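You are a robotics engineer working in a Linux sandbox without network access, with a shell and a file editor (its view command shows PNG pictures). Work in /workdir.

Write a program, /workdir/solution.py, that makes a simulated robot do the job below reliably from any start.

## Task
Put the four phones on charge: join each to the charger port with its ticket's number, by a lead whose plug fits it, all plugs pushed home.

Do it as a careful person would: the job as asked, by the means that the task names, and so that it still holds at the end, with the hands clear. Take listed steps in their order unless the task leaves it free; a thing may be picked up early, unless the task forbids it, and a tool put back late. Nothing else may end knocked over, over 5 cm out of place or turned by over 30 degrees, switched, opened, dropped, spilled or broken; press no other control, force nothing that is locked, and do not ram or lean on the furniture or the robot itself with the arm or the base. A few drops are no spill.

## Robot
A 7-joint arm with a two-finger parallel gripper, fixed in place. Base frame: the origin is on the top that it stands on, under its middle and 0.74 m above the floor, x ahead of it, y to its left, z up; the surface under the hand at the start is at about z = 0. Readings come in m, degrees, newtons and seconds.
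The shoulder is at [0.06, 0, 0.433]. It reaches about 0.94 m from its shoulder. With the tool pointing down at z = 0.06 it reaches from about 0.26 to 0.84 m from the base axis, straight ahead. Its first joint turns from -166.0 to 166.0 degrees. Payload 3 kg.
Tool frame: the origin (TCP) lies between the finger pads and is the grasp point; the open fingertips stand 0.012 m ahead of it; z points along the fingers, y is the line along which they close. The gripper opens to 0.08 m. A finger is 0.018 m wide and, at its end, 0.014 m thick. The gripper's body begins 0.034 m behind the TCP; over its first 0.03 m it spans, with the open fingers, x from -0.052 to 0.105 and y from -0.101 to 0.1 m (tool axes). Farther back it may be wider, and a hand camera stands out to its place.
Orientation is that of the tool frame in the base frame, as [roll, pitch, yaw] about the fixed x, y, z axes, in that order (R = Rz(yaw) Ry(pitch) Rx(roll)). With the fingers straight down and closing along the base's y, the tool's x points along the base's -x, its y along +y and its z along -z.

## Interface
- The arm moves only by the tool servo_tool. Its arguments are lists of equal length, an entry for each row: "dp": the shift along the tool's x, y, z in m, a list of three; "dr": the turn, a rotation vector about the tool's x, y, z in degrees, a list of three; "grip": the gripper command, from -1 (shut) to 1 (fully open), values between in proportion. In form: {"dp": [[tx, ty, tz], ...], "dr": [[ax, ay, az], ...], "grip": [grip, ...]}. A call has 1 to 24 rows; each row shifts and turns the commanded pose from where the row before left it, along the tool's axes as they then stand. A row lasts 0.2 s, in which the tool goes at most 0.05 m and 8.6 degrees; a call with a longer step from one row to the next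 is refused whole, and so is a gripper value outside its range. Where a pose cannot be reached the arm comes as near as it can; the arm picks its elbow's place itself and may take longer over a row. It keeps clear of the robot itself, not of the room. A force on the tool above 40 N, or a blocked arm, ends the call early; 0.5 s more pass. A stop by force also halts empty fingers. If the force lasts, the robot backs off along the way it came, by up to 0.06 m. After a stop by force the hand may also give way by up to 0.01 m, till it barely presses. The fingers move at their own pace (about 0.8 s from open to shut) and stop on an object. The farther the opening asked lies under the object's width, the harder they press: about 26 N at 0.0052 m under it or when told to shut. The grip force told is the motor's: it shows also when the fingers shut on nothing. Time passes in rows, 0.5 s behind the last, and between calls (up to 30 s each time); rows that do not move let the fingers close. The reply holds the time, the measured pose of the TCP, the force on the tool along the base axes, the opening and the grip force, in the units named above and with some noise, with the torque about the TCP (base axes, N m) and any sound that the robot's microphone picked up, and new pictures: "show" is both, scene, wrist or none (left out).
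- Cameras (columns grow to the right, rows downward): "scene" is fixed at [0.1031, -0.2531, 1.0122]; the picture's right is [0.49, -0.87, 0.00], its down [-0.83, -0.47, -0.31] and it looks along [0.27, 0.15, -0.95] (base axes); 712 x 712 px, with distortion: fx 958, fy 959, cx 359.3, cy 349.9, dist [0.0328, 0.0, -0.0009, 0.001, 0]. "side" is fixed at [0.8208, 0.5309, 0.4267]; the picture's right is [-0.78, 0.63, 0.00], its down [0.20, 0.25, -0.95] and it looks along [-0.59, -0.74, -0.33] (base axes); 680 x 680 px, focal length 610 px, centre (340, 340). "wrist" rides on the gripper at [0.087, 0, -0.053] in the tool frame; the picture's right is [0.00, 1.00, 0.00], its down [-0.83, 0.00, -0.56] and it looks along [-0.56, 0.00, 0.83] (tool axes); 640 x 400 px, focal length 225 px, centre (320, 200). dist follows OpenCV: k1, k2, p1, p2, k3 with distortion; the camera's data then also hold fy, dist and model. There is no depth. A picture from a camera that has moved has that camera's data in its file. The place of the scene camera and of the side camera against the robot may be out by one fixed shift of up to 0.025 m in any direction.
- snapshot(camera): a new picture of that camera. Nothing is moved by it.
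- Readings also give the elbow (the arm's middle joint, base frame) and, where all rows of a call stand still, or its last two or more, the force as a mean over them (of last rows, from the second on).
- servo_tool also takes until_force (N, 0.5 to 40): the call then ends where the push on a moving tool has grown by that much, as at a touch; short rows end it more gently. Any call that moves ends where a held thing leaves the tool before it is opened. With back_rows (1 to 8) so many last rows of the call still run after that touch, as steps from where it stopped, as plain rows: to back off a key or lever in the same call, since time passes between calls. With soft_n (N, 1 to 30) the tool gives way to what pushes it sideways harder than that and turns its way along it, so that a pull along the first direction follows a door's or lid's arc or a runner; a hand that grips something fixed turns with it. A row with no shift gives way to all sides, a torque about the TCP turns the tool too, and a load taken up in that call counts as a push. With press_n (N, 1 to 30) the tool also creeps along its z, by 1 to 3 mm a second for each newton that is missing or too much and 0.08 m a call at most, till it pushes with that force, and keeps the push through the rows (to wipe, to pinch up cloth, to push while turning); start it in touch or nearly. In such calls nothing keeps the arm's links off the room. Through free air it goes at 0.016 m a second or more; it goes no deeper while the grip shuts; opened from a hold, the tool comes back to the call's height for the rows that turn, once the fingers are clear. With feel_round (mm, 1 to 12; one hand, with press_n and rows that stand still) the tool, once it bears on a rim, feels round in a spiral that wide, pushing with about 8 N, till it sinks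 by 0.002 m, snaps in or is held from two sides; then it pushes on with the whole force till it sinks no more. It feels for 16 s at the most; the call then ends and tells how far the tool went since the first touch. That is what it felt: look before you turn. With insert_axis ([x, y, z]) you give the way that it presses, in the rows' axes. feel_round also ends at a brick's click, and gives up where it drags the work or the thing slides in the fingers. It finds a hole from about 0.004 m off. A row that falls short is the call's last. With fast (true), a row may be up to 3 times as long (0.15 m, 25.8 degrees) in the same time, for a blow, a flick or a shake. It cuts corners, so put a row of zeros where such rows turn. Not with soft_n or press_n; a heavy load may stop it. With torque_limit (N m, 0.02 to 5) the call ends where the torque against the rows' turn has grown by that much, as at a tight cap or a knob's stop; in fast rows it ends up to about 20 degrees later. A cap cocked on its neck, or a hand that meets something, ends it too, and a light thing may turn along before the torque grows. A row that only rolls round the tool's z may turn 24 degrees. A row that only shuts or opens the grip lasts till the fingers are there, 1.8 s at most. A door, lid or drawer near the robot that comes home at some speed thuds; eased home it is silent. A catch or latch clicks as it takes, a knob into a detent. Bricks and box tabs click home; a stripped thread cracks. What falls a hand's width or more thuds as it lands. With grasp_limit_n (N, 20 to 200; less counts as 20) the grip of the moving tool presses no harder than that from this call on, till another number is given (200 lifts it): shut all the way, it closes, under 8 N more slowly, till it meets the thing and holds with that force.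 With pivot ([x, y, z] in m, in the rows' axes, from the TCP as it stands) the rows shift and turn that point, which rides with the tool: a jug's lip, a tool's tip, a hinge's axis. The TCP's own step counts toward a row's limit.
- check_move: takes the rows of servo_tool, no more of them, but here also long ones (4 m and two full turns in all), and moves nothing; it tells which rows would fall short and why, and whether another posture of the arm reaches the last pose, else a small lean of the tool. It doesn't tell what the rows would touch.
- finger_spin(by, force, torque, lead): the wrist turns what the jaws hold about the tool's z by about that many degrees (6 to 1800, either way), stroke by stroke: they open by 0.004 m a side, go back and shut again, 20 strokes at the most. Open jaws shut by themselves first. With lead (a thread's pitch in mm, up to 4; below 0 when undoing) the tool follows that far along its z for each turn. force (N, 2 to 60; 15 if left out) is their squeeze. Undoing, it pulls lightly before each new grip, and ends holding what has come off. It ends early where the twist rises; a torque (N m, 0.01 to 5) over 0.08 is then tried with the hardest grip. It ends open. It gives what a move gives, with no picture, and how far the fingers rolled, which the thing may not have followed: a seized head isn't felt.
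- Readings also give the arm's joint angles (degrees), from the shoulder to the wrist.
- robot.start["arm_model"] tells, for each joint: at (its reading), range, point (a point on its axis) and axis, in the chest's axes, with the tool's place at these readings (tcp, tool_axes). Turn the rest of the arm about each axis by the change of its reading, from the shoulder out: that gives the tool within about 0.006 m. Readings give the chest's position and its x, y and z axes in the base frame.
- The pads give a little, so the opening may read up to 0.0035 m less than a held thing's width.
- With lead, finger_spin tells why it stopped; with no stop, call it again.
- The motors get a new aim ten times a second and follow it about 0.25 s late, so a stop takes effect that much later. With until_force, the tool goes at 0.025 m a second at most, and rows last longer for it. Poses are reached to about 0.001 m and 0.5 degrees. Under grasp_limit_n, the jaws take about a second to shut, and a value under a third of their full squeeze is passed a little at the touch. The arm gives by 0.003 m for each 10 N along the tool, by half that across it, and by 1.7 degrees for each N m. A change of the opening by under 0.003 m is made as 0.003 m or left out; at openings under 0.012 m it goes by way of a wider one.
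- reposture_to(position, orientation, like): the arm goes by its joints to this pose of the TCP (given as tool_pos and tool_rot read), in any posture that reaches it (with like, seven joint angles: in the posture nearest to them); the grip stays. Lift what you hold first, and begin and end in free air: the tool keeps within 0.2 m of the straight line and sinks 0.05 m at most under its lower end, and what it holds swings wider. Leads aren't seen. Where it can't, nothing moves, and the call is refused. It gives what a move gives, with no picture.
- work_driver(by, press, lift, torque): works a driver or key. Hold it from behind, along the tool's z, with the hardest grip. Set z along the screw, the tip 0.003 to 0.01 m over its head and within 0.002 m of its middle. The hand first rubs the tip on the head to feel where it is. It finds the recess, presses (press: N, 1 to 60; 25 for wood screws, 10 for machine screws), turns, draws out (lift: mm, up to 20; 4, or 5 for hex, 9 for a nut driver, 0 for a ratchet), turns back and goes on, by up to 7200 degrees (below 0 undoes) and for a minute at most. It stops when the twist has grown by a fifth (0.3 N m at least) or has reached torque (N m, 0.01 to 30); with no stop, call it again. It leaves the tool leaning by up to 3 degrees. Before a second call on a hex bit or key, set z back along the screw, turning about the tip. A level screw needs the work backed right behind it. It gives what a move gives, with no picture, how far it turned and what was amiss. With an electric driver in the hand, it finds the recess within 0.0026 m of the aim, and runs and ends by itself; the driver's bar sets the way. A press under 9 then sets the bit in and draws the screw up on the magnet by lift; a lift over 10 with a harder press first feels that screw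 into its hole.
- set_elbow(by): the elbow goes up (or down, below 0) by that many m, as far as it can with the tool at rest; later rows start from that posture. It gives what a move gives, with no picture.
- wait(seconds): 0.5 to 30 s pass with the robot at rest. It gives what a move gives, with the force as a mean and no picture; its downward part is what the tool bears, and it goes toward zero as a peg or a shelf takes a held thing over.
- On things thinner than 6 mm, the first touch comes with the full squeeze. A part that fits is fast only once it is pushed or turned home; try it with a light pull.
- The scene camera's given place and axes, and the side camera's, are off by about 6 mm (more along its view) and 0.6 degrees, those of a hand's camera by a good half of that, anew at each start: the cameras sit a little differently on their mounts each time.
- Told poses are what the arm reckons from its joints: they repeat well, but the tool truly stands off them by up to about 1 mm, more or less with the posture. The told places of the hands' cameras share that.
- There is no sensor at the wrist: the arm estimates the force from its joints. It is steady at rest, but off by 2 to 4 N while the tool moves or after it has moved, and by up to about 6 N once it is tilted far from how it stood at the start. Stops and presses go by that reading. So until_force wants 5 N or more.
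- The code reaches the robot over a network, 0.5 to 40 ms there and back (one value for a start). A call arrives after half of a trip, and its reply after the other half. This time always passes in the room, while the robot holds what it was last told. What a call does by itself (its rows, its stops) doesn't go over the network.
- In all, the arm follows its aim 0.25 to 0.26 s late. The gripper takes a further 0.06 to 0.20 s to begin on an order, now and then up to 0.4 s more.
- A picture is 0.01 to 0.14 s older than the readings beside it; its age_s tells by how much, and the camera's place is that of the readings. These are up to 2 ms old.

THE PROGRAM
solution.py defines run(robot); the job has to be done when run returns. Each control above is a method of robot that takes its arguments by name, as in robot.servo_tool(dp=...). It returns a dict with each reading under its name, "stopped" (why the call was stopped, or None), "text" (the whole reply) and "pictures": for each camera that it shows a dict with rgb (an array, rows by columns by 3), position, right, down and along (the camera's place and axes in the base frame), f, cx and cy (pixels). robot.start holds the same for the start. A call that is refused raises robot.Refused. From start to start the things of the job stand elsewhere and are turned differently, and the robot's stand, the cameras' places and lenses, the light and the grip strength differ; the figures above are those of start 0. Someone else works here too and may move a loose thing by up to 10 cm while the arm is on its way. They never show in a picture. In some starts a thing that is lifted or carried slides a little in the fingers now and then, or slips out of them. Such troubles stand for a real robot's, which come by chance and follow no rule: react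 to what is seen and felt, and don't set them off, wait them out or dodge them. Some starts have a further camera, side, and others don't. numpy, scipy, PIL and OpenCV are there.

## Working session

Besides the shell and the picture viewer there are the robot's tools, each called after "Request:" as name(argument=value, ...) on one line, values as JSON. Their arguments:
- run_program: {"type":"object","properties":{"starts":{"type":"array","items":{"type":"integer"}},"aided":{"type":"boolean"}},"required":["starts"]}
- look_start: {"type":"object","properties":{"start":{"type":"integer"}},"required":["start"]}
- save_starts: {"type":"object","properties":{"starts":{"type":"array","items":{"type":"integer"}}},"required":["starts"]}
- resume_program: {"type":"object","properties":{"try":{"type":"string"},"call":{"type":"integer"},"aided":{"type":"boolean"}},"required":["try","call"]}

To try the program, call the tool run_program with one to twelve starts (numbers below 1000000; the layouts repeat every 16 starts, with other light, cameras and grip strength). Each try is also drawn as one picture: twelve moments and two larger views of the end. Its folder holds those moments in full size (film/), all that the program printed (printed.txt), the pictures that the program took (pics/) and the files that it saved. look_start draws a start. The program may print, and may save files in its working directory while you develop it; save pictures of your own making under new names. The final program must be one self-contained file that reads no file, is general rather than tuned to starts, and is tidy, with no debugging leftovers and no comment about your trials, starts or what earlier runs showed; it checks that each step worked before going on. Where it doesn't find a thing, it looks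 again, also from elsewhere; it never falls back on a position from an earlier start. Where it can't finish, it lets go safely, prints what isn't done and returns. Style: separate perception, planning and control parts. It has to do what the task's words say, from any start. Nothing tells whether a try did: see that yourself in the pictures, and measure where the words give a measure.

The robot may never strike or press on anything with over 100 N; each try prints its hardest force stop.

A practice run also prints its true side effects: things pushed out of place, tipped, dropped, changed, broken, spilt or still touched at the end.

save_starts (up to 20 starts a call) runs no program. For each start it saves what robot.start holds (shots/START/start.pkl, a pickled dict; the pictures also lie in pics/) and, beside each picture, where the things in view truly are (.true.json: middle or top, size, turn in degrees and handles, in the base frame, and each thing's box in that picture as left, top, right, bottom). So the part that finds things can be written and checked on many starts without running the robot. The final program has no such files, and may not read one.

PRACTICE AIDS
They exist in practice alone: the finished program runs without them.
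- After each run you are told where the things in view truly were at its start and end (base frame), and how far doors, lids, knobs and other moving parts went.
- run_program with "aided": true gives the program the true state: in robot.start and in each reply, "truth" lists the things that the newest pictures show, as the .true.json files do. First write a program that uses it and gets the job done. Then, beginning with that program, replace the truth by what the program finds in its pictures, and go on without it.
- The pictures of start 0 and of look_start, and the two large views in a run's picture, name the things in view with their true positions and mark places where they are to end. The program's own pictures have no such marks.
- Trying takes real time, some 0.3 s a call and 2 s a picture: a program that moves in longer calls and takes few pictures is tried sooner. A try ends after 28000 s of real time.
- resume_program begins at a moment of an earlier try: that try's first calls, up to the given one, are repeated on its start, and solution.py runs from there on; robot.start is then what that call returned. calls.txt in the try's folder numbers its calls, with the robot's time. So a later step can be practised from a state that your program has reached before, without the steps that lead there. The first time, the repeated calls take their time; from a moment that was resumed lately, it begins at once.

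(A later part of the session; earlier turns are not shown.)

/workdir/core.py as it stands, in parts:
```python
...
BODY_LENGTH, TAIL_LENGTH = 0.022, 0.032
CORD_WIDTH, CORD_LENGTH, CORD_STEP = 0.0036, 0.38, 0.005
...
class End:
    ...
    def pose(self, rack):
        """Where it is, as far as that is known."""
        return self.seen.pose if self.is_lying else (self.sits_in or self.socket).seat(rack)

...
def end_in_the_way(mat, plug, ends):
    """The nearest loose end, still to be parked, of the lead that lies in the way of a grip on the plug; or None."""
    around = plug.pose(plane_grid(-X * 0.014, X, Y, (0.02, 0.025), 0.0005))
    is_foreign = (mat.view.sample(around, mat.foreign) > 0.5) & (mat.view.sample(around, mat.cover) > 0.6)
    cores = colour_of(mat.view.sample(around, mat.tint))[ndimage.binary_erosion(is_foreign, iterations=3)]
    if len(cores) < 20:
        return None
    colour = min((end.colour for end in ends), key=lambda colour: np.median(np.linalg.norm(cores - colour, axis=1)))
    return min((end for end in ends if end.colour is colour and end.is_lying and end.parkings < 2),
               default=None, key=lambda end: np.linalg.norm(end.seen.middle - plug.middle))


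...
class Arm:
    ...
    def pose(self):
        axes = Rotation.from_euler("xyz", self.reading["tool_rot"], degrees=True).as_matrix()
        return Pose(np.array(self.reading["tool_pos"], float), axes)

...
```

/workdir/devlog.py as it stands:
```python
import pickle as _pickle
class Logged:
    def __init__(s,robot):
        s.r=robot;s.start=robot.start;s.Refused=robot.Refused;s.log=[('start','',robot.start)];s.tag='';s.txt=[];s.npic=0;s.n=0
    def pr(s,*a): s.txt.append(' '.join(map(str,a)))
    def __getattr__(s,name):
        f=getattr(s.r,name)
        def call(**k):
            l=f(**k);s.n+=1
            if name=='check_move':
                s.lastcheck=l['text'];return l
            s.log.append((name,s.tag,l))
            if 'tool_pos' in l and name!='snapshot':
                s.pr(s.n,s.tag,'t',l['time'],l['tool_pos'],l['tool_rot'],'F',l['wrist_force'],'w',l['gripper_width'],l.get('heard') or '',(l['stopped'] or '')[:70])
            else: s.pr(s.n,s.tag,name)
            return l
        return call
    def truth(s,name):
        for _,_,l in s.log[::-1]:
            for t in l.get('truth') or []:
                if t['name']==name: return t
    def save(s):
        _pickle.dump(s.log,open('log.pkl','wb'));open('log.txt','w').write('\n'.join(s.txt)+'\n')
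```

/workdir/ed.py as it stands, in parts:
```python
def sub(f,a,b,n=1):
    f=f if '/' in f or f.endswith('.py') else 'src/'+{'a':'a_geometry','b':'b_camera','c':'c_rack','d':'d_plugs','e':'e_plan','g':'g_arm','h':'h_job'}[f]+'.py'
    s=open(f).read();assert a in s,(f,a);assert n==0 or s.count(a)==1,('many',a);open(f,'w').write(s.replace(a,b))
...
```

```bash
cd /workdir && cat src/d_plugs.py src/g_arm.py
```

```text
# ======================================================================================
# Perception: plugs and cords
# ======================================================================================

def mat_hue(views, rack):
    """log(blue / red) of the mat under this light, as the hand camera sees it."""
    grid = rack(plane_grid(np.array([0.0, 0.13, 0.0]), X, Y, (0.25, 0.1), 0.004))
    colours = np.concatenate([view.sample(grid)[view.shows(grid)] for view in views])
    return float(np.median(np.log((colours[:, 2] + 3) / (colours[:, 0] + 3))))


class MatView:
    """A view of the blue mat: its colours over the mat's, and how far a lead covers each pixel.

    open is 1 where neither the hand nor the rack hides the mat. Given the colour of one lead among
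    the colours of all, foreign marks the other leads and their rims.
    """

    def __init__(self, view, rack, hue, colour=None, colours=()):
        self.view, self.rack, hidden = view, rack, np.zeros(view.rgb.shape[:2], np.uint8)
        for box in RACK_BOXES:
            corners = view.project(rack(list(itertools.product(*zip(*box)))))
            cv2.fillConvexPoly(hidden, cv2.convexHull(np.round(corners).astype(np.int32)), 1)
        self.open = view.open_ground * (1 - cv2.dilate(hidden, np.ones((5, 5))))
        rgb = cv2.GaussianBlur(view.rgb, (0, 0), 0.5) + 3
        smooth = cv2.GaussianBlur(rgb, (0, 0), 1.0)
        likeness = np.clip((np.log(smooth[..., 2] / smooth[..., 0]) - hue + 0.27) / 0.12, 0, 1)
        sunk = smooth[..., 1] < 0.7 * cv2.morphologyEx(smooth[..., 1], cv2.MORPH_CLOSE, np.ones((13, 13)))
        weight = cv2.erode((likeness * view.open_ground * ~sunk).astype(np.float32), np.ones((3, 3))) + 1e-6
        layers = np.dstack([rgb * weight[..., None], weight])
        total = sum(share * cv2.GaussianBlur(layers, (0, 0), sigma) for sigma, share in ((3.5, 1.0), (14, 0.08)))
        self.tint = rgb / (total[..., :3] / total[..., 3:])
        cover = 1 - (self.tint[..., 2] - 0.67 * self.tint[..., 0]) / 0.33
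        glare = np.minimum((rgb[..., 0] - 200) / 40, 1.0)
        self.cover = np.maximum(cover / np.maximum(cv2.dilate(cover, np.ones((5, 5))), 1.0), glare)
        self.foreign = np.zeros_like(cover)
        if colour is not None:
            gaps = np.linalg.norm(colour_of(self.tint)[..., None, :] - np.vstack([colour, *colours]), axis=-1)
            core = (self.cover > 0.6) & (gaps.min(-1) < gaps[..., 0] - 0.8)
            core = cv2.morphologyEx(core.astype(np.float32), cv2.MORPH_OPEN, np.ones((2, 2)))
            self.foreign = cv2.dilate(core, cv2.getStructuringElement(cv2.MORPH_ELLIPSE, (5, 5)))


def colour_of(tint):
    """Lightness and hue, scaled so that sightings of one lead lie within about SAME_COLOUR."""
    return np.stack([np.sqrt(tint[..., 1]) / 0.1, np.arcsinh(10 * np.log(tint[..., 2] / tint[..., 1])) / 0.25], -1)


SAME_COLOUR = 2.6


@dataclass
class Plug:
    """A plug as seen: quality is the share of the picture around it that its outline explains."""
    kind: Kind
    pose: Pose
    colour: np.ndarray = None
    quality: float = 0.0

    @property
    def middle(self):
        return self.pose(-X * BODY_LENGTH / 2)


def plug_outline(kind, x, y, slope_x=0.0, slope_y=0.0):
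    """How far rays pass outside the tip and outside the rest; they cross the plug's level at x, y."""
    def part(rear, front, width, thickness):
        rounded = np.where(width == thickness, width, 0.4 * np.minimum(width, thickness))
        seen = width + rounded * (np.sqrt(1 + slope_y ** 2) - 1) + (thickness - rounded) * np.abs(slope_y)
        side = np.abs(y) - seen / 2
        end = np.maximum(rear - x, x - front) - 0.4 * thickness * np.abs(slope_x)
        return np.maximum(side, end)

    relief = np.interp(x, (-TAIL_LENGTH - 0.002, -TAIL_LENGTH, -BODY_LENGTH), (CORD_WIDTH, 0.0045, 0.006))
    rest = np.minimum(part(-BODY_LENGTH, 0.0, kind.width, kind.thickness), part(-1.0, -0.01, relief, relief))
    return part(-0.005, kind.tip_length, kind.tip_width, kind.tip_thickness), rest


def fit_plug(mat, kind, guess, rear=-0.046, front=0.03):
    """The level plug near the guess whose outline fits best between rear and front."""
    view = mat.view
    box = view.project(guess([(x, y, 0) for x in (rear, front) for y in (-0.015, 0.015)]))
    low, high = np.floor(box.min(0)).astype(int), np.ceil(box.max(0)).astype(int)
    pixels = np.stack(np.meshgrid(np.arange(max(low[0], 0), min(high[0], view.rgb.shape[1])),
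                                  np.arange(max(low[1], 0), min(high[1], view.rgb.shape[0]))), -1).reshape(-1, 2)
    pixel_size = np.linalg.norm(guess.p - view.pose.p) / view.focal[0]

    def crossing(pose):
        ray, eye = rays @ pose.R, pose.inverse()(view.pose.p)
        slope = ray[:, :2] / np.minimum(ray[:, 2:], -0.2)
        return (*(eye[:2] - slope * eye[2]).T, *slope.T)

    def moved(values):
        return guess * level_pose([0.004 * values[3], 0.004 * values[4], 0.0], 12 * values[5])

    def error(model, rest=0.0):
        gap = model - cover
        return np.where(gap < 0, 1 - 0.75 * strange, 1.0) * gap + 0.18 * strange * rest

    def misfit(values, blur):
        tip, rest = (expit(-1.7 * d / blur) for d in plug_outline(kind, *crossing(moved(values))))
        ground, tip_cover, rest_cover = values[:3] + (0.0, 0.9, 0.85)
        model = ground + (rest_cover - ground) * rest + (tip_cover - ground) * np.maximum(tip - rest, 0)
        return np.concatenate([error(model, rest) / 0.2, values * (10, 10, 10, 3, 3, 3)])

    rays = view.rays(pixels)
    x, y = crossing(guess)[:2]
    keep = (x > rear) & (x < front) & (np.abs(y) < 0.014) & (mat.open[pixels[:, 1], pixels[:, 0]] > 0)
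    if keep.sum() * pixel_size ** 2 < 0.013 * (front - rear):
        return Plug(kind, guess)
    (columns, rows), rays = pixels[keep].T, rays[keep]
    cover, strange = mat.cover[rows, columns], mat.foreign[rows, columns]
    values = np.zeros(6)
    for blur in (max(0.0015, pixel_size), pixel_size):
        result = least_squares(misfit, values, loss="soft_l1", args=(blur,), max_nfev=12, ftol=1e-3)
        values = result.x
    pose = moved(values)
    left, whole = (np.sum(np.minimum(e ** 2, 1.0)) for e in (result.fun[:len(cover)] * 0.2, error(values[0])))
    top = pose(plane_grid(np.array([-0.011, 0.0, 0.003]), X, Y, (0.009, 0.001), 0.001))
    colour = colour_of(np.median(view.sample(top, mat.tint).reshape(-1, 3), 0))
    return Plug(kind, pose, colour, 1 - left / whole)


def plug_templates(kinds, step):
    """For each kind and heading, weights that answer to a plug whose body lies in their middle."""
    offsets = plane_grid(np.zeros(3), X, Y, (0.03, 0.03), step)
    for kind, heading in itertools.product(kinds, range(0, 360, 10)):
        x, y, _ = np.moveaxis(offsets @ turn(Z, heading) - X * BODY_LENGTH / 2, -1, 0)
        gap = np.where(x > -0.04, np.minimum(*plug_outline(kind, x, y)), 1.0)
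        zones = (((gap < 0) & (x > 0), 0.15), ((gap < 0) & (x <= -BODY_LENGTH), 0.1),
                 ((gap < 0) & (x <= 0) & (x > -BODY_LENGTH) & (np.abs(y) > 0.002), 0.75),
                 ((gap > 0.002) & (gap < 0.006) & (x > -0.028), -1.0))
        yield heading, sum(zone * share / zone.sum() for zone, share in zones).astype(np.float32)


def is_whole(mat, plug):
    """Whether all of the plug is in sight, with a body as broad as it should be and bare mat near it."""
    corners = plug.pose([(x, y, 0) for x in (-TAIL_LENGTH, plug.kind.tip_length) for y in (-0.004, 0.004)])
    half, along = plug.kind.width / 2, np.linspace(-0.019, -0.003, 5)
    body, beside = (mat.view.sample(plug.pose([[(x, y, 0) for x in along] for y in asides]), mat.cover)
                    for asides in ((0.0014 - half, 0.0, half - 0.0014), np.outer((-1, 1), (0.012, 0.017, 0.022)).flat))
    return (mat.view.shows(corners).all() and mat.view.sample(plug.pose([-X * 0.006]), mat.open)[0] > 0.5
            and min(body.mean(1).min(), body.mean(0).min()) > 0.42 and np.mean(beside < 0.4) > 0.3)


def find_plugs(mat, kinds):
    """The loose plugs of these kinds on the mat under the camera, but for those that are marked as foreign."""
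    rack = mat.rack
    x, y, height = rack.inverse()(mat.view.pose.p)
    grid = plane_grid(np.array([x, y, 0.004]), X, Y, (0.95 * height, 0.7 * height), 0.001)
    seen = mat.view.shows(rack(grid)) & (mat.view.sample(rack(grid), mat.open) > 0.5) & (grid[..., 1] > -0.06)
    cover = mat.view.sample(rack(grid), np.clip(mat.cover, 0, 1) * (1 - 0.65 * mat.foreign))
    cover = np.where(seen, cover, 0.3).astype(np.float32)
    best, headings = np.zeros_like(cover), np.zeros_like(cover)
    for heading, template in plug_templates(kinds, 0.001):
        score = cv2.filter2D(cover, -1, template) * seen
        headings[score > best] = heading
        best = np.maximum(best, score)
    plugs = []
    for row, column in np.argwhere((best > 0.33) & (best == ndimage.maximum_filter(best, 15))):
        middle = rack * level_pose(grid[row, column], headings[row, column])
        for options, flips, least in ((kinds[:1], (0,), 0.25), (kinds, (0, 180), 0.5), (kinds, (0,), 0.58)):
            guesses = [middle * level_pose(np.zeros(3), flip) * level_pose(X * BODY_LENGTH / 2, 0) for flip in flips]
            plug = max((fit_plug(mat, kind, guess) for kind in options for guess in guesses),
                       key=lambda fit: fit.quality - 0.03 * (fit.kind not in KINDS))
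            middle = Pose(plug.middle, plug.pose.R)
            if plug.quality < least:
                break
        else:
            plugs.append(plug)
    return distinct(plug for plug in plugs if is_whole(mat, plug))


def distinct(plugs):
    """Of several sightings at one place, the best."""
    kept = []
    for plug in sorted(plugs, key=lambda plug: -plug.quality):
        if all(np.linalg.norm(plug.middle - other.middle) > 0.009 for other in kept):
            kept.append(plug)
    return kept


def is_home(mat, kind, seat):
    """Whether the rear of a plug, seen against the mat, is where it is when the plug is home at seat."""
    plug = fit_plug(mat, kind, seat, -TAIL_LENGTH - 0.002, -0.012)
    ahead, aside, _ = seat.inverse()(plug.pose(-X * BODY_LENGTH)) + X * BODY_LENGTH
    return plug.quality > 0.6 and -0.0022 < ahead < 0.004 and abs(aside) < 0.003


def cord_stub(pose):
    """The first points of the cord behind a plug, if it ran straight."""
    return pose(-(TAIL_LENGTH + CORD_STEP * np.arange(-1, 7))[:, None] * X) * (1, 1, 0) + Z * 0.002


def trace_cord(mat, start, colour):
    """Points on the mat along a cord of this colour: those of start, and on as far as it can be followed."""
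    view, points, doubt = mat.view, list(start), 0
    bends = np.radians(np.arange(-24, 25, 3))[:, None] + np.radians([-14, -7, 0, 7, 14])[:, None, None] * np.arange(4)
    while len(points) * CORD_STEP < CORD_LENGTH - 0.02 and doubt < 5:
        angles = np.radians(heading_of(points[-1] - points[-2])) + bends.reshape(-1, 4)
        ahead = np.stack([np.cos(angles), np.sin(angles), 0 * angles], -1)
        arcs = points[-1] + np.cumsum(ahead * CORD_STEP, 1)
        middle, left, right = (np.clip(view.sample(arcs + np.cross(Z, ahead) * side, mat.cover), 0, 1)
                               for side in (0.0, 0.0042, -0.0042))
        alike = np.exp(-np.sum((colour_of(view.sample(arcs, mat.tint)) - colour) ** 2, -1) / SAME_COLOUR ** 2)
        ridge = (middle - (left + right) / 3) * (0.05 + 0.95 * alike) * view.shows(arcs)
        best = np.argmax(ridge @ (1.5, 1.0, 0.8, 0.6) - 0.5 * np.abs(bends.reshape(-1, 4)).mean(1))
        doubt = doubt + 1 if ridge[best, 0] < 0.18 else 0
        points.append(arcs[best, 0])
    return np.array(points[:len(points) - doubt])


def held_roll(view, kind, held):
    """How far a plug in the fingers is rolled from held: the roll at which its cross edges are sharpest."""
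    middle, half = kind.tip_length / 2, (kind.tip_width / 2 - 0.001, kind.tip_length / 2 + 0.007)
    grid = plane_grid(np.array([middle, 0.0, 0.001]), Y, X, half, 0.0003)

    def sharpness(roll):
        points = (view.tool * held * Pose(np.zeros(3), turn(X, roll)))(grid)
        return np.sum(np.diff(np.log(view.sample(points) + 15).mean(1), axis=0) ** 2)

    return max(np.arange(-45, 45.1, 0.5), key=sharpness)
# ======================================================================================
# Control: the arm
# ======================================================================================

class Arm:
    """Straight moves, the fingers and pictures. aim is the commanded pose, from which the robot's rows count."""

    def __init__(self, robot):
        self.robot, self.reading = robot, robot.start
        self.aim, self.gap, self.mount = self.pose, FULL_OPENING, np.zeros(6)
        self.sounds = ""

    @property
    def pose(self):
        axes = Rotation.from_euler("xyz", self.reading["tool_rot"], degrees=True).as_matrix()
        return Pose(np.array(self.reading["tool_pos"], float), axes)

    @property
    def opening(self):
        return self.reading["gripper_width"]

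    def rows(self, goals, step, swing):
        rows, start = [], self.aim
        for goal in goals:
            for end in by_the_front(start, goal):
                change = Rotation.from_matrix(start.R.T @ end.R).as_rotvec()
                shift = end.p - start.p
                count = int(np.ceil(max(1, np.linalg.norm(shift) / step, np.degrees(np.linalg.norm(change)) / swing)))
                for k in range(count):
                    axes = start.R @ Rotation.from_rotvec(change * k / count).as_matrix()
                    rows.append(np.append(axes.T @ shift, np.degrees(change)) / count)
                start = end
        return rows

    def arguments(self, rows):
        return dict(dp=[row[:3].tolist() for row in rows], dr=[row[3:].tolist() for row in rows],
                    grip=[float(np.clip(2 * self.gap / FULL_OPENING - 1, -1, 1))] * len(rows))

    def send(self, rows, **options):
        self.reading = self.robot.servo_tool(**self.arguments(rows), **options)
        self.sounds += str(self.reading.get("heard") or "")

    def can_reach(self, *goals):
        rows = self.rows(goals, 0.05, 8.5)
        for stretch in (2, 4, 8):
            if len(rows) > 24:
                rows = self.rows(goals, 0.05 * stretch, 8.5 * stretch)
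        try:
            return "every row is in reach" in self.robot.check_move(**self.arguments(rows))["text"]
        except self.robot.Refused:
            return False

    def move(self, *goals, step=0.04, swing=8.0, rest=0, **options):
        """Goes through the goals in straight lines; tells whether it got to the last one."""
        rows = self.rows(goals, step, swing) + [np.zeros(6)] * rest
        for first in range(0, len(rows), 24):
            self.send(rows[first:first + 24], **options)
            if self.reading["stopped"]:
                break
        error = goals[-1].inverse() * self.pose
        twist = Rotation.from_matrix(error.R).as_rotvec()
        arrived = not self.reading["stopped"] and np.linalg.norm(error.p) < 0.005 and np.linalg.norm(twist) < 0.035
        # The hand stops a little off its aim at random, so a reading corrects the reckoning only in part.
        trust = 1.0 if not arrived else 0.7 if np.linalg.norm(self.aim.p - goals[-1].p) > 0.04 else 0.25
        self.aim = goals[-1].nudged(trust * np.append(error.p, twist))
        return arrived

    def shift(self, by, **options):
        return self.move(self.aim.shifted(by), **options)

    def push(self, way, force, step=0.002):
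        """Goes along way until the force has grown by that much; tells whether it did."""
        start, axis = self.aim, unit(way)
        self.shift(way, step=step, until_force=force)
        touched = bool(self.reading["stopped"])
        self.aim = start.shifted(axis * ((self.pose.p - start.p) @ axis) if touched else way)
        return touched

    @property
    def is_twisted(self):
        """Whether the upper arm or the forearm has rolled so far that joints may soon reach their ends."""
        _, _, upper_arm, _, forearm, wrist, _ = self.reading["joint angles"]
        return abs(upper_arm) > 45 or abs(forearm) > (100 if wrist > 0 else 60)

    def untwist(self, goal):
        """Goes by the joints, in free air, to a pose in the plain posture: elbow up and forearm not rolled."""
        like = [heading_of(goal.p), 0.0, 0.0, 135.0, 0.0, 30.0, 180.0 - WRIST_MIDDLE - wrist_turn(goal)]
        angles = Rotation.from_matrix(goal.R).as_euler("xyz", degrees=True)
        try:
            self.reading = self.robot.reposture_to(position=goal.p.tolist(), orientation=angles.tolist(), like=like)
        except self.robot.Refused:
            return
        self.aim = self.pose

    def set_fingers(self, gap):
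        self.gap = gap
        self.send([np.zeros(6)])

    def heard(self, sound):
        """Whether this sound has come since it was last asked for."""
        came, self.sounds = sound in self.sounds, self.sounds.replace(sound, "")
        return came

    def look(self):
        picture = self.robot.snapshot(camera="wrist")["pictures"]["wrist"]
        return View(picture, self.pose, self.opening, self.mount)
```

```bash
cd /workdir && cat src/a_geometry.py src/b_camera.py src/c_rack.py
```

```text
"""Put four phones on charge: join each to the charger port with its ticket's number.

Parts: geometry and the sizes of things, perception, planning, control, and the job itself.
Lengths are in metres and angles in degrees unless a name says otherwise.
"""
import itertools
from dataclasses import dataclass, field
from functools import cached_property

import cv2
import numpy as np
from scipy import ndimage
from scipy.optimize import least_squares, linear_sum_assignment
from scipy.spatial.transform import Rotation
from scipy.special import expit

# ======================================================================================
# Geometry and the sizes of things
# ======================================================================================

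X, Y, Z = np.eye(3)

# Rack frame: x along the rack, y out of the sockets, z up; origin on the mat, under the
# middle of the charger's face.
PORT_X = (0.051, 0.017, -0.017, -0.051)
PORT_Z = 0.0385
LABEL_Y, LABEL_Z, LABEL_HALF = -0.0224, 0.064, (0.0139, 0.01615)
CRADLES = ((0.197, -0.1027), (0.118, -0.0835), (-0.118, -0.0835), (-0.197, -0.1027))
TICKET_Z, TICKET_HALF = 0.042, (0.01755, 0.0166)
SOCKET_Z = 0.035
RACK_BOXES = (((-0.245, -0.16, 0.0), (0.245, 0.008, 0.028)), ((-0.24, -0.15, 0.0), (0.24, 0.0, 0.043)),
              ((-0.07, -0.085, 0.0), (0.07, 0.0, 0.065)))


@dataclass(frozen=True)
class Kind:
    """A kind of plug. Its frame: origin on the shoulder where the tip leaves the body, x to the tip."""
    name: str
    width: float
    thickness: float
    tip_length: float
    tip_width: float
    tip_thickness: float

    def on_edge(self):
        return Kind(self.name, self.thickness, self.width, self.tip_length, self.tip_thickness, self.tip_width)


WIDE = Kind("wide", 0.016, 0.008, 0.009, 0.012, 0.0045)
FLAT = Kind("flat", 0.012, 0.008, 0.0065, 0.0083, 0.0026)
ROUND = Kind("round", 0.009, 0.009, 0.014, 0.003, 0.003)
KINDS = (FLAT, WIDE, ROUND)
BODY_LENGTH, TAIL_LENGTH = 0.022, 0.032
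CORD_WIDTH, CORD_LENGTH, CORD_STEP = 0.0036, 0.38, 0.005

# The hand, in the tool frame.
FULL_OPENING = 0.08
CAMERA_AT = np.array([0.087, 0.0, -0.053])
FINGER = np.array([(side * x, y, z) for side in (-1, 1) for x, y, z in (
    (0.009, 0.0, 0.012), (0.009, 0.013, 0.012), (0.009, 0.0, -0.009), (0.0105, 0.025, -0.034),
    (0.0105, 0.002, -0.034))])
PAD_CORNERS = np.array([(0.0057, side * 0.0502, 0.0098) for side in (-1, 1)])
PALM_EDGE = np.array([0.018, 0.0, -0.034])
# The camera's heading, from the arm's own, with the last joint in the middle of its range; and how far it turns.
WRIST_MIDDLE, WRIST_RANGE = 225.0, 150.0


def unit(v):
    return np.asarray(v, float) / np.linalg.norm(v)


def turn(axis, degrees):
    return Rotation.from_rotvec(unit(axis) * np.radians(degrees)).as_matrix()


def heading_of(v):
    return float(np.degrees(np.arctan2(v[1], v[0])))


def wrap(degrees):
    return (degrees + 180.0) % 360.0 - 180.0


@dataclass
class Pose:
    """A frame: its origin p and its axes R (as columns)."""
    p: np.ndarray
    R: np.ndarray

    def __call__(self, points):
        return np.asarray(points, float) @ self.R.T + self.p

    def __mul__(self, other):
        return Pose(self(other.p), self.R @ other.R)

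    def inverse(self):
        return Pose(-self.R.T @ self.p, self.R.T)

    def shifted(self, by):
        return Pose(self.p + by, self.R)

    def nudged(self, change):
        """Shifted by change[:3] and turned by change[3:] (radians), along its own axes."""
        return self * Pose(np.asarray(change[:3], float), Rotation.from_rotvec(change[3:]).as_matrix())


def level_pose(p, heading):
    return Pose(np.asarray(p, float), turn(Z, heading))


def hand_axes(heading, lean=0.0, roll=0.0):
    """Tool axes for fingers down and the camera toward heading, leaning back and rolled."""
    return turn(Z, heading) @ turn(X, roll) @ np.diag([1.0, -1.0, -1.0]) @ turn(Y, lean)


def wrist_turn(pose):
    """How far the hand is turned from the middle of the wrist's range."""
    return wrap(heading_of(np.cross(Z, pose.R[:, 1])) - heading_of(pose.p) - WRIST_MIDDLE)


def by_the_front(start, goal):
    """The goal, behind a waypoint if the short way round would pass the end of the wrist's range."""
    swing = wrist_turn(goal) - wrist_turn(start)
    if abs(swing) < 130:
        return [goal]
    middle = (start.p + goal.p) / 2
    middle[2] = max(start.p[2], goal.p[2])
    return [Pose(middle, hand_axes(heading_of(middle) + WRIST_MIDDLE + wrist_turn(start) + swing / 2, 15.0)), goal]


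def camera_pose(at, heading, lean):
    """The tool pose that puts the hand camera at a point."""
    axes = hand_axes(heading, lean)
    return Pose(np.asarray(at, float) - axes @ CAMERA_AT, axes)



# ======================================================================================
# Perception: pictures
# ======================================================================================

class View:
    """A picture and its camera; mount is the correction to the camera's told pose."""

    def __init__(self, picture, tool=None, opening=None, mount=None):
        self.rgb = np.asarray(picture["rgb"], np.float32)[..., :3]
        u, _, vt = np.linalg.svd(np.array([picture["right"], picture["down"], picture["along"]], float).T)
        self.told = Pose(np.array(picture["position"], float), u @ vt)
        self.pose = self.told if mount is None else self.told.nudged(mount)
        self.focal = np.array([picture["f"], picture.get("fy", picture["f"])], float)
        self.centre = np.array([picture["cx"], picture["cy"]], float)
        self.k1 = float(picture.get("dist", [0.0])[0])
        self.tool, self.opening = tool, opening

    def project(self, points, pose=None):
        pose = pose or self.pose
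        q = (np.asarray(points, float) - pose.p) @ pose.R
        q = q[..., :2] / np.maximum(q[..., 2:], 1e-3)
        return q * (1 + self.k1 * (q * q).sum(-1, keepdims=True)) * self.focal + self.centre

    def rays(self, pixels):
        q = (np.asarray(pixels, float) - self.centre) / self.focal
        q = q / (1 + self.k1 * (q * q).sum(-1, keepdims=True))
        return np.concatenate([q, np.ones_like(q[..., :1])], -1) @ self.pose.R.T

    def on_level(self, pixels, z):
        """Where the rays of these pixels meet the height z."""
        ray = self.rays(pixels)
        return self.pose.p + ray * (z - self.pose.p[2]) / np.minimum(ray[..., 2:], -1e-3)

    def inside(self, pixels, margin=2.0):
        size = np.array(self.rgb.shape[1::-1]) - 1
        return np.all((pixels >= margin) & (pixels <= size - margin), -1)

    @cached_property
    def open_ground(self):
        """1 where the picture shows the room, 0 where it shows the hand."""
        mask = np.ones(self.rgb.shape[:2], np.float32)
        if self.tool is not None:
            for side in (-1, 1):
                corners = (FINGER + Y * self.opening / 2) * (1, side, 1)
                outline = cv2.convexHull(np.round(self.project(self.tool(corners))).astype(np.int32))
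                cv2.fillConvexPoly(mask, outline, 0.0)
            mask[int(self.project(self.tool(PALM_EDGE))[1]):] = 0.0
            mask = cv2.erode(mask, np.ones((7, 7), np.uint8))
        return mask

    def shows(self, points):
        pixels = self.project(points)
        ahead = (points - self.pose.p) @ self.pose.R[:, 2] > 0.02
        return ahead & self.inside(pixels) & (sample_image(self.open_ground, pixels) > 0.5)

    def sample(self, points, image=None):
        return sample_image(self.rgb if image is None else image, self.project(points))


def sample_image(image, pixels):
    """The image's values at an array of (column, row) places."""
    flat = np.asarray(pixels, np.float32).reshape(-1, pixels.shape[-2] if pixels.ndim > 1 else 1, 2)
    values = cv2.remap(image, flat[..., 0], flat[..., 1], cv2.INTER_LINEAR, borderMode=cv2.BORDER_REPLICATE)
    return values.reshape(pixels.shape[:-1] + image.shape[2:])


def plane_grid(centre, right, down, half, step):
    """Points of a picture laid on a plane."""
    u, v = (np.arange(-round(h / step), round(h / step) + 1) * step for h in half)
    return centre + u[None, :, None] * right + v[:, None, None] * down



# ======================================================================================
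# Perception: the rack, its tickets and sockets, and the hand camera's mount
# ======================================================================================

LABELS = np.array([(x, LABEL_Y, LABEL_Z) for x in PORT_X])
TICKETS = np.array([(x, y, TICKET_Z) for x, y in CRADLES])


def bright_squares(view):
    """Pixel centres of bright patches on a dark ground that have about a number label's size."""
    value = cv2.GaussianBlur(view.rgb.max(2), (0, 0), 0.6)
    found = []
    for level in np.geomspace(45, 225, 12):
        outlines, _ = cv2.findContours((value > level).astype(np.uint8), cv2.RETR_LIST, cv2.CHAIN_APPROX_NONE)
        for outline in outlines:
            if not 24 <= len(outline) <= 700:
                continue
            hull = view.on_level(cv2.convexHull(outline)[:, 0], 0.055)[:, :2].astype(np.float32) * 1000
            (x, y), sides, _ = cv2.minAreaRect(hull)
            if min(sides) < 21 or max(sides) > 42 or cv2.contourArea(hull) < 0.8 * sides[0] * sides[1]:
                continue
            centre = np.array([x / 1000, y / 1000, 0.055])
            if all(np.linalg.norm(centre - other) > 0.012 for other in found):
                found.append(centre)
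    return view.project(np.array(found).reshape(-1, 3))


def spot_rack(view):
    """The rack's rough pose from its row of port labels and the tickets beside it, or None."""
    pixels = bright_squares(view)
    high, low = view.on_level(pixels, LABEL_Z)[:, :2], view.on_level(pixels, TICKET_Z)[:, :2]
    model = np.vstack([LABELS, TICKETS])[:, :2]
    best, best_score = None, 5.5
    for a, b in itertools.permutations(range(len(pixels)), 2):
        for i, j in itertools.combinations(range(4), 2):
            if abs(np.linalg.norm(high[a] - high[b]) - (PORT_X[i] - PORT_X[j])) > 0.005:
                continue
            seen, known = high[[a, b]], model[[i, j]]
            for _ in range(2):
                pose = fit_level_pose(known, seen)
                expected = pose(np.c_[model, np.zeros(8)])[:, :2]
                options = np.array([high] * 4 + [low] * 4)
                gaps = np.linalg.norm(options - expected[:, None], axis=2)
                hit = gaps.min(1) < np.repeat([0.007, 0.014], 4)
                if hit.sum() < 2:
                    break
                seen, known = options[np.arange(8), gaps.argmin(1)][hit], model[hit]
            score = hit.sum() - 10 * gaps.min(1)[hit].sum()
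            if score > best_score and hit[:4].sum() >= 3:
                best, best_score = fit_level_pose(known, seen), score
    return best


def fit_level_pose(known, seen):
    a, b = known - known.mean(0), seen - seen.mean(0)
    heading = np.degrees(np.arctan2((a[:, 0] * b[:, 1] - a[:, 1] * b[:, 0]).sum(), (a * b).sum()))
    axes = turn(Z, heading)
    return Pose(np.append(seen.mean(0) - axes[:2, :2] @ known.mean(0), 0.0), axes)


def locate_square(view, rack, centre, half):
    """The pixel at the middle of a label that lies near centre (rack frame), or None."""
    step, reach = 0.00025, 0.007
    for _ in range(2):
        grid = rack(plane_grid(centre, X, Y, np.add(half, reach + 0.002), step))
        patch = np.sqrt(view.sample(grid).max(2))
        shift, sharpness = [], []
        for axis in (0, 1):
            middle, band = patch.shape[axis] // 2, int(0.6 * half[1 - axis] / step)
            profile = np.take(patch, range(middle - band, middle + band + 1), axis).mean(axis)
            slope = ndimage.gaussian_filter1d(profile, 2.0, order=1)
            tries = len(slope) // 2 + np.arange(-int(reach / step), int(reach / step) + 1)
            span = int(round(half[axis] / step))
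            best = tries[np.argmax(np.minimum(slope[tries - span], -slope[tries + span]))]
            edges = []
            for sign in (-1, 1):
                near = best + sign * span + np.arange(-4, 5)
                weight = np.maximum(-sign * slope[near] - 0.5 * np.max(-sign * slope[near]), 1e-9)
                edges.append(near @ weight / weight.sum())
                sharpness.append(np.max(-sign * slope[near]))
            shift.append((np.mean(edges) - len(slope) // 2) * step)
        centre, reach = centre + np.append(shift, 0.0), 0.0015
    corners = rack(centre + np.array([(i, j, 0) for i in (-1, 1) for j in (-1, 1)]) * np.append(half, 0))
    if min(sharpness) < max(0.15, 0.4 * max(sharpness)) or not view.shows(corners).all():
        return None
    return view.project(rack(centre))


def locate_pads(views):
    """The pixels of the outer tip corners of the dark finger pads, from views with the hand fully open."""
    view = views[0]
    shade = cv2.GaussianBlur(np.mean([np.log(each.rgb.sum(2) + 30) for each in views], 0), (0, 0), 0.5)
    shifts = plane_grid(np.zeros(2), *np.eye(2), (24, 24), 0.2)
    corners = []
    for corner in PAD_CORNERS:
        outward, steps = Y * np.sign(corner[1]), []
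        for run, across, reach in ((-outward, Z, np.linspace(0.001, 0.006, 8)), (-Z, outward, np.linspace(0.003, 0.014, 12))):
            *edge, beyond = view.project(view.tool(corner + np.vstack([reach[:, None] * run, across * 0.005])), view.told)
            normal = unit((edge[-1] - edge[0])[::-1] * (1, -1))
            normal *= np.sign(normal @ (beyond - edge[0]))
            steps.append(np.mean([sample_image(shade, shifts + pixel + normal) - sample_image(shade, shifts + pixel - normal)
                                  for pixel in edge], 0).clip(0))
        corners.append(view.project(view.tool(corner), view.told) + shifts.reshape(-1, 2)[np.argmax(steps[0] * steps[1])])
    return np.array(corners)


def fit_rack(views, rack):
    """The rack's pose and the camera's mount that explain the labels, tickets and finger pads in all views.

    Also gives how many labels and tickets were used and how well they fit (pixels).
    """
    squares = np.vstack([LABELS, TICKETS])
    halves = [LABEL_HALF] * 4 + [TICKET_HALF] * 4
    spread = np.concatenate([[0.02, 0.02, 3.0], [0.003] * 3, [0.008] * 3, [0.001] * 8, [0.0003] * 3 * len(views)])
    start, values, pads = rack, np.zeros(len(spread)), locate_pads(views)

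    def unpack(values):
        v = values * spread
        places = squares + np.pad(v[9:17].reshape(4, 2), ((4, 0), (0, 1)))
        cameras = [view.told.nudged(v[3:9]).shifted(wobble) for view, wobble in zip(views, v[17:].reshape(-1, 3))]
        return start * level_pose([v[0], v[1], 0.0], v[2]), v[3:9], places, cameras

    def misfit(values):
        rack, mount, places, cameras = unpack(values)
        pixels = [view.project(rack(places), camera) for view, camera in zip(views, cameras)]
        fingers = views[0].project(views[0].tool(PAD_CORNERS), views[0].told.nudged(mount)) - pads
        return np.concatenate([(pixels[i][k] - pixel) / 0.2 for i, k, pixel in seen]
                              + [values, fingers.mean(0) / (0.1, 0.3), (fingers[1] - fingers[0]) / (0.6, 0.3)])

    for _ in range(2):
        seen = [(i, k, locate_square(view, rack, squares[k], halves[k])) for i, view in enumerate(views) for k in range(8)]
        seen = [entry for entry in seen if entry[2] is not None]
        values = least_squares(misfit, values, loss="soft_l1", f_scale=2.0).x
        rack, mount, places, _ = unpack(values)
        for view in views:
            view.pose = view.told.nudged(mount)
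    errors = misfit(values)[:2 * len(seen)] * 0.2
    return rack, mount, len(seen), float(np.median(np.abs(errors))) if seen else np.inf


def read_square(views, rack, centre, half):
    """The digit on a label, cut to its own box, and the label's hue; None if no view shows it."""
    readings = []
    for view in views:
        pixel = locate_square(view, rack, centre, half)
        if pixel is None:
            continue
        patch = view.sample(plane_grid(view.on_level(pixel, centre[2]), *rack.R.T[:2], np.subtract(half, 0.002), 0.0005))
        paper = np.percentile(patch.reshape(-1, 3), 75, axis=0)
        ink = np.clip(1 - patch.sum(2) / paper.sum(), 0, 1)
        rows, columns = np.nonzero(ink > 0.6 * ink.max())
        digit = cv2.resize(ink[rows.min():rows.max() + 1, columns.min():columns.max() + 1], (16, 24))
        readings.append(np.concatenate([unit((digit - digit.mean()).ravel()), unit(paper)]))
    return np.median(readings, 0) if readings else None


def match_tickets(views, rack):
    """For each cradle, the port whose label shows the ticket's number; None if that isn't certain."""
    labels = [read_square(views, rack, centre, LABEL_HALF) for centre in LABELS]
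    tickets = [read_square(views, rack, centre, TICKET_HALF) for centre in TICKETS]
    if any(label is None for label in labels):
        return None
    unlike = np.array([[1.0 if ticket is None else np.sum((ticket - label) ** 2) for label in labels]
                       for ticket in tickets])
    cradles, ports = linear_sum_assignment(np.minimum(unlike, 0.6))
    return list(ports) if np.sum(unlike[cradles, ports] < 0.6) >= 3 else None


def read_socket(view, rack, x):
    """The kind of a phone's socket near x and its true x (rack frame), or None if it isn't made out."""
    step = 0.0001
    grid = rack(plane_grid(np.array([x, 0.0, SOCKET_Z + 0.0004]), X, Z, (0.013, 0.0018), step))
    if not view.shows(grid).all():
        return None
    patch = np.log(view.sample(grid) + 10)
    across = grid.shape[1] // 2
    found = []
    for kind, half in ((FLAT, 54), (ROUND, 29)):
        for middle in range(across - 35, across + 36):
            away = np.abs(np.arange(grid.shape[1]) - middle)
            face = patch[:, (away > half + 8) & (away < half + 24)]
            colour = face.mean((0, 1))
            contrast = (np.linalg.norm(patch[:, away < half] - colour, axis=2).mean()
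                        - np.linalg.norm(face - colour, axis=2).mean())
            window = patch[:, away < half + 16]
            lopsided = np.linalg.norm(window - window[:, ::-1], axis=2).mean()
            found.append((contrast - lopsided, kind, x + (middle - across) * step))
    score, kind, x = max(found, key=lambda entry: entry[0])
    return (kind, x) if score > 0.1 else None
```

```bash
cd /workdir && cp -r src src_v23 && cat ed.py && cat t37.py && cat dev.py && cat sm.py && cat build.py
```

```text
def sub(f,a,b,n=1):
    f=f if '/' in f or f.endswith('.py') else 'src/'+{'a':'a_geometry','b':'b_camera','c':'c_rack','d':'d_plugs','e':'e_plan','g':'g_arm','h':'h_job'}[f]+'.py'
    s=open(f).read();assert a in s,(f,a);assert n==0 or s.count(a)==1,('many',a);open(f,'w').write(s.replace(a,b))
def cut(f,a,b,new):
    f='src/'+{'a':'a_geometry','b':'b_camera','c':'c_rack','d':'d_plugs','e':'e_plan','g':'g_arm','h':'h_job'}[f]+'.py'
    s=open(f).read();i=s.index(a);j=s.index(b,i) if b else len(s);open(f,'w').write(s[:i]+new+s[j:])
# end_in_the_way + initial find_leads on logged runs
import sys,pickle
from core import *
from t7 import tool_of
exec(open('dev.py').read().split('def run(robot)')[0].replace('_run=run',''))
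class J(Job):
    def __init__(s): pass
for f in sys.argv[1:]:
    L=pickle.load(open(f'runs/{f}/log.pkl','rb'));T={};st=[l for c,t,l in L if c=='state' and t=='advance'][0];out=[];pl=[]
    for i,(c,t,l) in enumerate(L):
        if 'tool_pos' in l:last=l
        if c=='state' and t=='advance': st=l
        if c=='snapshot' and t in('find','find_leads'):
            j=J();j.arm=J();_load(j,st);e=j.ends[st['end']];v=View(l['pictures']['wrist'],tool_of(last),last['gripper_width'],st['mount'])
            if t=='find_leads':
                pl+=find_plugs(MatView(v,j.rack,j.hue),KINDS);en=sort_into_leads(pl,[FLAT,ROUND,ROUND,FLAT]);out.append(f'leads {len(pl)} '+str(en and sum(bool(x.seen)+bool(x.other.seen) for x in en)))
            elif L[i+1][1]=='tow':
                mat=MatView(v,j.rack,j.hue,e.colour,[o.colour for o in j.ends]);p=j.spot(e,j.plugs_in(mat,e.kinds()))
                if p: out.append(f"t{last['time']:.0f} {_fmt(e)}<-"+_fmt(end_in_the_way(mat,p,[o for o in j.ends if o not in(e,e.other)])))
    print(f,' | '.join(out))
_run=run
def _fmt(a):
    if isinstance(a,End): return f'End({a.kind.name},{np.round(a.colour.astype(float)).astype(int).tolist()})'
    if isinstance(a,Socket): return a.name.replace('the phone with ticket','phone')
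    if isinstance(a,Plug): return f'Plug({a.kind.name},{np.round(a.middle,4).tolist()},{heading_of(a.pose.R[:,0]):.0f},q{a.quality:.2f})'
    if isinstance(a,Pose): return f'P{np.round(a.p*1000,1).tolist()}'
    if isinstance(a,Grip): return f'Grip(lean {np.degrees(np.arcsin(a.hand.R[2,0])):.0f},h{heading_of(np.cross(Z,a.hand.R[:,1])):.0f},'+(f'along {a.along}' if a.held is None else f'at {a.held.inverse().p[0]*1000:.0f}'+'M'*(not a.width))+f',cost {a.cost:.1f})'
    if isinstance(a,(list,tuple)): return '['+','.join(_fmt(x) for x in a[:8])+']'
    if isinstance(a,(float,np.floating)): return f'{a:.4f}'
    if isinstance(a,MatView): return 'mat'
    return str(a)[:60]
def _dump(j):
    S=[e.socket for e in j.ends];ix=lambda s:None if s is None else S.index(s)
    return dict(covered=j.ground.covered.copy(),sockets=[(s.name,s.kind.name,s.place.copy(),s.roll,ix(s.helper),[ix(n) for n in s.in_the_way]) for s in S],
        ends=[(e.colour,e.seen and (e.seen.pose.p,e.seen.pose.R),j.ends.index(e.other),ix(e.sits_in),e.turns) for e in j.ends],more=[dict(parkings=e.parkings,doubted=e.doubted,may_be_tilted=e.may_be_tilted,wipes=e.wipes,wiped_at=list(e.wiped_at),misses=list(e.misses)) for e in j.ends])
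def _load(j,st):
    K={k.name:k for k in KINDS};d=st['job'];j.rack=Pose(*st['rack']);j.hue=st['hue'];j.arm.mount=st['mount'];j.ground=Ground(j.rack);j.ground.covered=d['covered']
    S=[Socket(n,K[k],p,r) for n,k,p,r,_,_ in d['sockets']]
    for s,x in zip(S,d['sockets']): s.helper=None if x[4] is None else S[x[4]];s.in_the_way=tuple(S[i] for i in x[5] if i!=x[4])
    j.ends=[End(c,s.kind,p and Plug(s.kind,Pose(*p)),None,s,None if i is None else S[i],False,t) for s,(c,p,_,i,t) in zip(S,d['ends'])]
    for e,x in zip(j.ends,d['ends']): e.other=j.ends[x[2]]
    for e,x in zip(j.ends,d.get('more',())): e.__dict__.update(x)
    j.ground.ends=j.ends
    j.phones=[s for s in S if s.kind is not WIDE]
def run(robot):
    if 'RESUME' in globals():
        def do(self):
            _load(self,_pickle.loads(RESUME));self.arm.gap=self.arm.opening
            (globals().get('experiment') or Job.work)(self)
        Job.do=do
    r=Logged(robot);state=[]
    def wrapm(name):
        f=getattr(Job,name)
        def g(self,*a):
            if name=='measure_held': self._dbg=None
            old=r.tag;r.tag=name
            if name in('advance','tow','lay_down','park','flatten'): r.pr('>>',name,_fmt(a),'call',r.n,'t',self.arm.reading['time'])
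            if name in ('measure_held','plug_in'): r.log.append(('state',name,dict(kind=a[0].kind.name,held=(a[1].p,a[1].R),hue=self.hue,mount=self.arm.mount,rack=(self.rack.p,self.rack.R),seat=a[2].place.copy() if len(a)>2 else None)))
            if name=='advance': r.log.append(('state',name,dict(hue=self.hue,mount=self.arm.mount,rack=(self.rack.p,self.rack.R),call=r.n,job=_dump(self),end=self.ends.index(a[0]))))
            if name=='advance' and 0: r.pr('## threats',[(_fmt(e),[(_fmt(o),round(v,2)) for o,v in e.threats(self.ends,self.rack).items() if v]) for e in self.ends if e.sits_in is not e.socket])
            out=f(self,*a);r.tag=old
            if name not in('advance','tow','lay_down','carry','park','survey') or (name=='carry' and out is None): r.pr('<<',name,_fmt(a) if name in('roll_for','take') else '','=',_fmt(out) if name!='measure_held' or out is None else 'roll %.1f'%np.degrees(Rotation.from_matrix(a[1].R.T@out.R).as_rotvec()[0]))
            return out
        setattr(Job,name,g)
    for n in 'find_rack read_rack find_leads roll_for find touch_mat take lay_down tow carry measure_held plug_in draw_out advance review untwist park flatten survey'.split(): wrapm(n)
    try: _run(r)
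    finally:
        for _,_,l in r.log:
            for c,p in list((l.get('pictures') or {}).items()):
                if c!='wrist': del l['pictures'][c]
        r.save()
import sys,re
for f in sys.argv[1:]:
    print('==',f);line=''
    for l in open(f'runs/{f}/log.txt'):
        l=l.strip()
        if l.startswith('>> advance'):
            print(line);m=re.match(r'>> advance \[End\((\w+),(.*)\)\] call (\d+) t (.*)',l);line=f'{m[3]} t{float(m[4]):.0f} {m[1]}{m[2]}:'
        elif l.startswith('>>'): line+=' '+l.split()[1].upper()+(re.search(r'End(\(.*?\))',l)[1] if 'park' in l else '')
        elif l.startswith('<< find '): line+=' '+(re.sub(r'.*Plug\(\w+,\[(.*), [\d.]+\],(.*)\)\]',r'(\1 \2)',l) if 'Plug' in l else 'NOTFOUND')
        elif l.startswith('<< take'): line+=' '+re.sub(r'<< take .*Grip\(lean (.*),cost.*= (.*)',r'take[\1]=\2',l)
        elif l.startswith('<< plug_in'): line+=' in='+l.split()[-1]
        elif l.startswith('<< measure_held') and 'roll 0.0' not in l and 'roll -0.0' not in l: line+=' '+l.split('= ')[-1]
        elif l.startswith('<< flatten') and 'False' in l: line+='=False'
        elif l.startswith('<< draw_out'): line+=' out'+('=None' if 'None' in l else '')
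        elif l.startswith('<< review'): line+=' review='+l.split()[-1]
        elif l.startswith('<< untwist'): line+=' untwist'
        elif l.startswith('<< carry'): line+=' carry=False'
        elif l.startswith('<< roll_for') and '0.0000' not in l.split()[-1][:6]: line+=' '+l[3:]
        elif 'passed its limit' in l or 'blocked' in l: line+=' !!FORCE(%s %s)'%tuple(l.split()[:2])
        elif (' pop' in l and 'draw_out' not in l) or 'thud' in l: line+=' !!SOUND(%s)'%' '.join(l.split()[:2]+l.split()[-1:])
        elif 'left the' in l or 'slid' in l: line+=' !!SLIP(%s)'%l.split()[0]
    print(line)
import sys,glob
src=''.join(open(f).read() for f in sorted(glob.glob('/workdir/src/*.py')))
src=src.rstrip('\n')+'\n'
open('/workdir/core.py','w').write(src)
for f in sys.argv[1:]: src+='\n\n'+open(f).read()
open('/workdir/solution.py','w').write(src)
```

```bash
cd /workdir && export OMP_NUM_THREADS=1 && python3 - <<'E'
from ed import *
sub('e','''    """The nearest loose end, still to be parked, of the lead that lies in the way of a grip on the plug; or None."""
    around =''','''    """The nearest loose end, still to be parked, of the lead that lies in the way of a grip on the plug; or None."""
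    def way_to(end):
        return np.linalg.norm(end.pose(mat.rack)(-X * TAIL_LENGTH) - plug.middle)

    ends = [end for end in ends if way_to(end) + way_to(end.other) < CORD_LENGTH + 0.02]
    around =''')
sub('e','''    if len(cores) < 20:
        return None''','''    if len(cores) < 20 or not ends:
        return None''')
sub('e','''    return min((end for end in ends if end.colour is colour and end.is_lying and end.parkings < 2),
               default=None, key=lambda end: np.linalg.norm(end.seen.middle - plug.middle))''','''    return min((end for end in ends if end.colour is colour and end.is_lying and end.parkings < 2), default=None, key=way_to)''')
E
python3 build.py devlog.py dev.py && python3 t37.py 023_start90 023_start86 023_start89 023_start84 && python3 sm.py 023_start90
```

```text
023_start90 leads 4 None | leads 12 8 | t72 End(wide,[7, -5])<-End(flat,[14, -6]) | t103 End(wide,[7, -5])<-End(flat,[14, -6]) | t132 End(wide,[7, -5])<-End(flat,[14, -6]) | t160 End(wide,[7, -5])<-End(flat,[14, -6]) | t196 End(wide,[7, -5])<-End(flat,[14, -6])
023_start86 leads 6 None | leads 16 8 | t249 End(flat,[10, -11])<-None | t516 End(wide,[7, -5])<-End(flat,[14, -6]) | t543 End(flat,[14, -6])<-End(wide,[7, -5]) | t619 End(wide,[7, -5])<-None | t632 End(wide,[7, -5])<-None
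023_start89 leads 7 None | leads 13 8 | t271 End(wide,[11, -13])<-None | t342 End(flat,[11, -13])<-None | t406 End(flat,[11, -13])<-None
023_start84 leads 5 None | leads 11 8
== 023_start90
 roll_for [phone 2] = -38.0000
32 t19 wide[14, -6]: (0.4328, -0.2411 -126,q0.96) take[8,h-126,at -16]=0.0009 in=True
59 t63 wide[7, -5]: (0.5286, -0.2643 -96,q0.97) TOW PARK(flat,[14, -6]) (0.4643, -0.2932 -141,q0.97) take[8,h-141,at -16]=0.0008 LAY_DOWN
82 t97 wide[7, -5]: (0.5656, -0.2768 -69,q0.81) TOW PARK(wide,[11, -4]) (0.2564, -0.137 -165,q0.98) take[8,h-137,at -16]=0.0008 LAY_DOWN
108 t129 wide[7, -5]: (0.5656, -0.2771 -69,q0.82) TOW PARK(wide,[11, -4]) (0.3307, -0.1474 -136,q0.98) take[20,h-136,at -17]=0.0008 LAY_DOWN
131 t157 wide[7, -5]: (0.5658, -0.2769 -69,q0.78) TOW PARK(round,[11, -4]) (0.2426, -0.0828 -164,q0.95) take[8,h-164,at -16]=0.0010 LAY_DOWN
154 t189 wide[7, -5]: untwist (0.5655, -0.2768 -69,q0.82) TOW PARK(round,[11, -4]) (0.2878, 0.0021 -149,q0.96) take[8,h-149,at -16]=0.0011 LAY_DOWN
179 t224 wide[10, -11]: (0.3758, -0.0446 -141,q0.99) take[8,h-141,at -16]=0.0007 in=True
210 t259 wide[11, -4]: (0.3208, -0.1545 -173,q0.98) take[32,h-173,at -19]=0.0009 DROP_FRONT in=False
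235 t293 wide[11, -4]: out=None
242 t300 wide[11, -4]: (0.2772, -0.1901 -141,q0.96) take[20,h-141,at -26M]=0.0010 LAY_DOWN
262 t326 wide[11, -4]: (0.3223, -0.1164 -155,q0.98) take[8,h-155,at -16]=0.0008 in=True
289 t355 flat[10, -11]: (0.3307, -0.0092 146,q0.95) take[8,h146,at -34]=0.0002 roll 3.0 in=True
314 t399 flat[10, -11]: out DROP_IN in=False
336 t426 flat[10, -11]: untwist out=None
344 t437 flat[10, -11]: NOTFOUND TOW take[6,h-142,along 2]=0.0010
397 t496 flat[10, -11]: untwist (0.2181, -0.1297 -176,q0.99) take[8,h-134,at -24M]=0.0001 LAY_DOWN
418 t528 round[7, -5]: untwist (0.5845, -0.2755 -101,q0.71) take[8,h-101,at -34]=0.0002 in=True
446 t564 wide[7, -5]: (0.5625, -0.2796 -49,q0.96) take[8,h159,at -13M]=0.0000 LAY_DOWN
463 t593 wide[7, -5]: (0.4411, -0.2213 -77,q0.89) take[8,h-77,at -34]=0.0000 roll -8.5 in=False LAY_DOWN
516 t660 wide[7, -5]: (0.401, -0.2282 -111,q0.99) FLATTEN
525 t675 wide[7, -5]: (0.3998, -0.2298 -110,q0.99) take[8,h-110,at -16]=0.0009 DROP_CARRY
547 t699 wide[7, -5]: (0.3947, -0.2601 -116,q0.98) take[20,h-116,at -17]=0.0009 in=True
574 t728 flat[10, -11]: (0.281, -0.0383 172,q0.99) take[8,h172,at -16]=0.0013 in=True
598 t768 flat[10, -11]: out in=True
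619 t794 round[11, -4]: (0.291, 0.0075 175,q0.96) take[8,h175,at -16]=0.0008 in=True
643 t831 flat[14, -6]: untwist (0.5084, -0.3324 -88,q0.98) take[8,h-88,at -16]=0.0012 in=True review=True
```

```bash
cd /workdir && tail -c 300 solution.py
```

```text
y_down tow carry measure_held plug_in draw_out advance review untwist park flatten survey'.split(): wrapm(n)
    try: _run(r)
    finally:
        for _,_,l in r.log:
            for c,p in list((l.get('pictures') or {}).items()):
                if c!='wrist': del l['pictures'][c]
        r.save()
```

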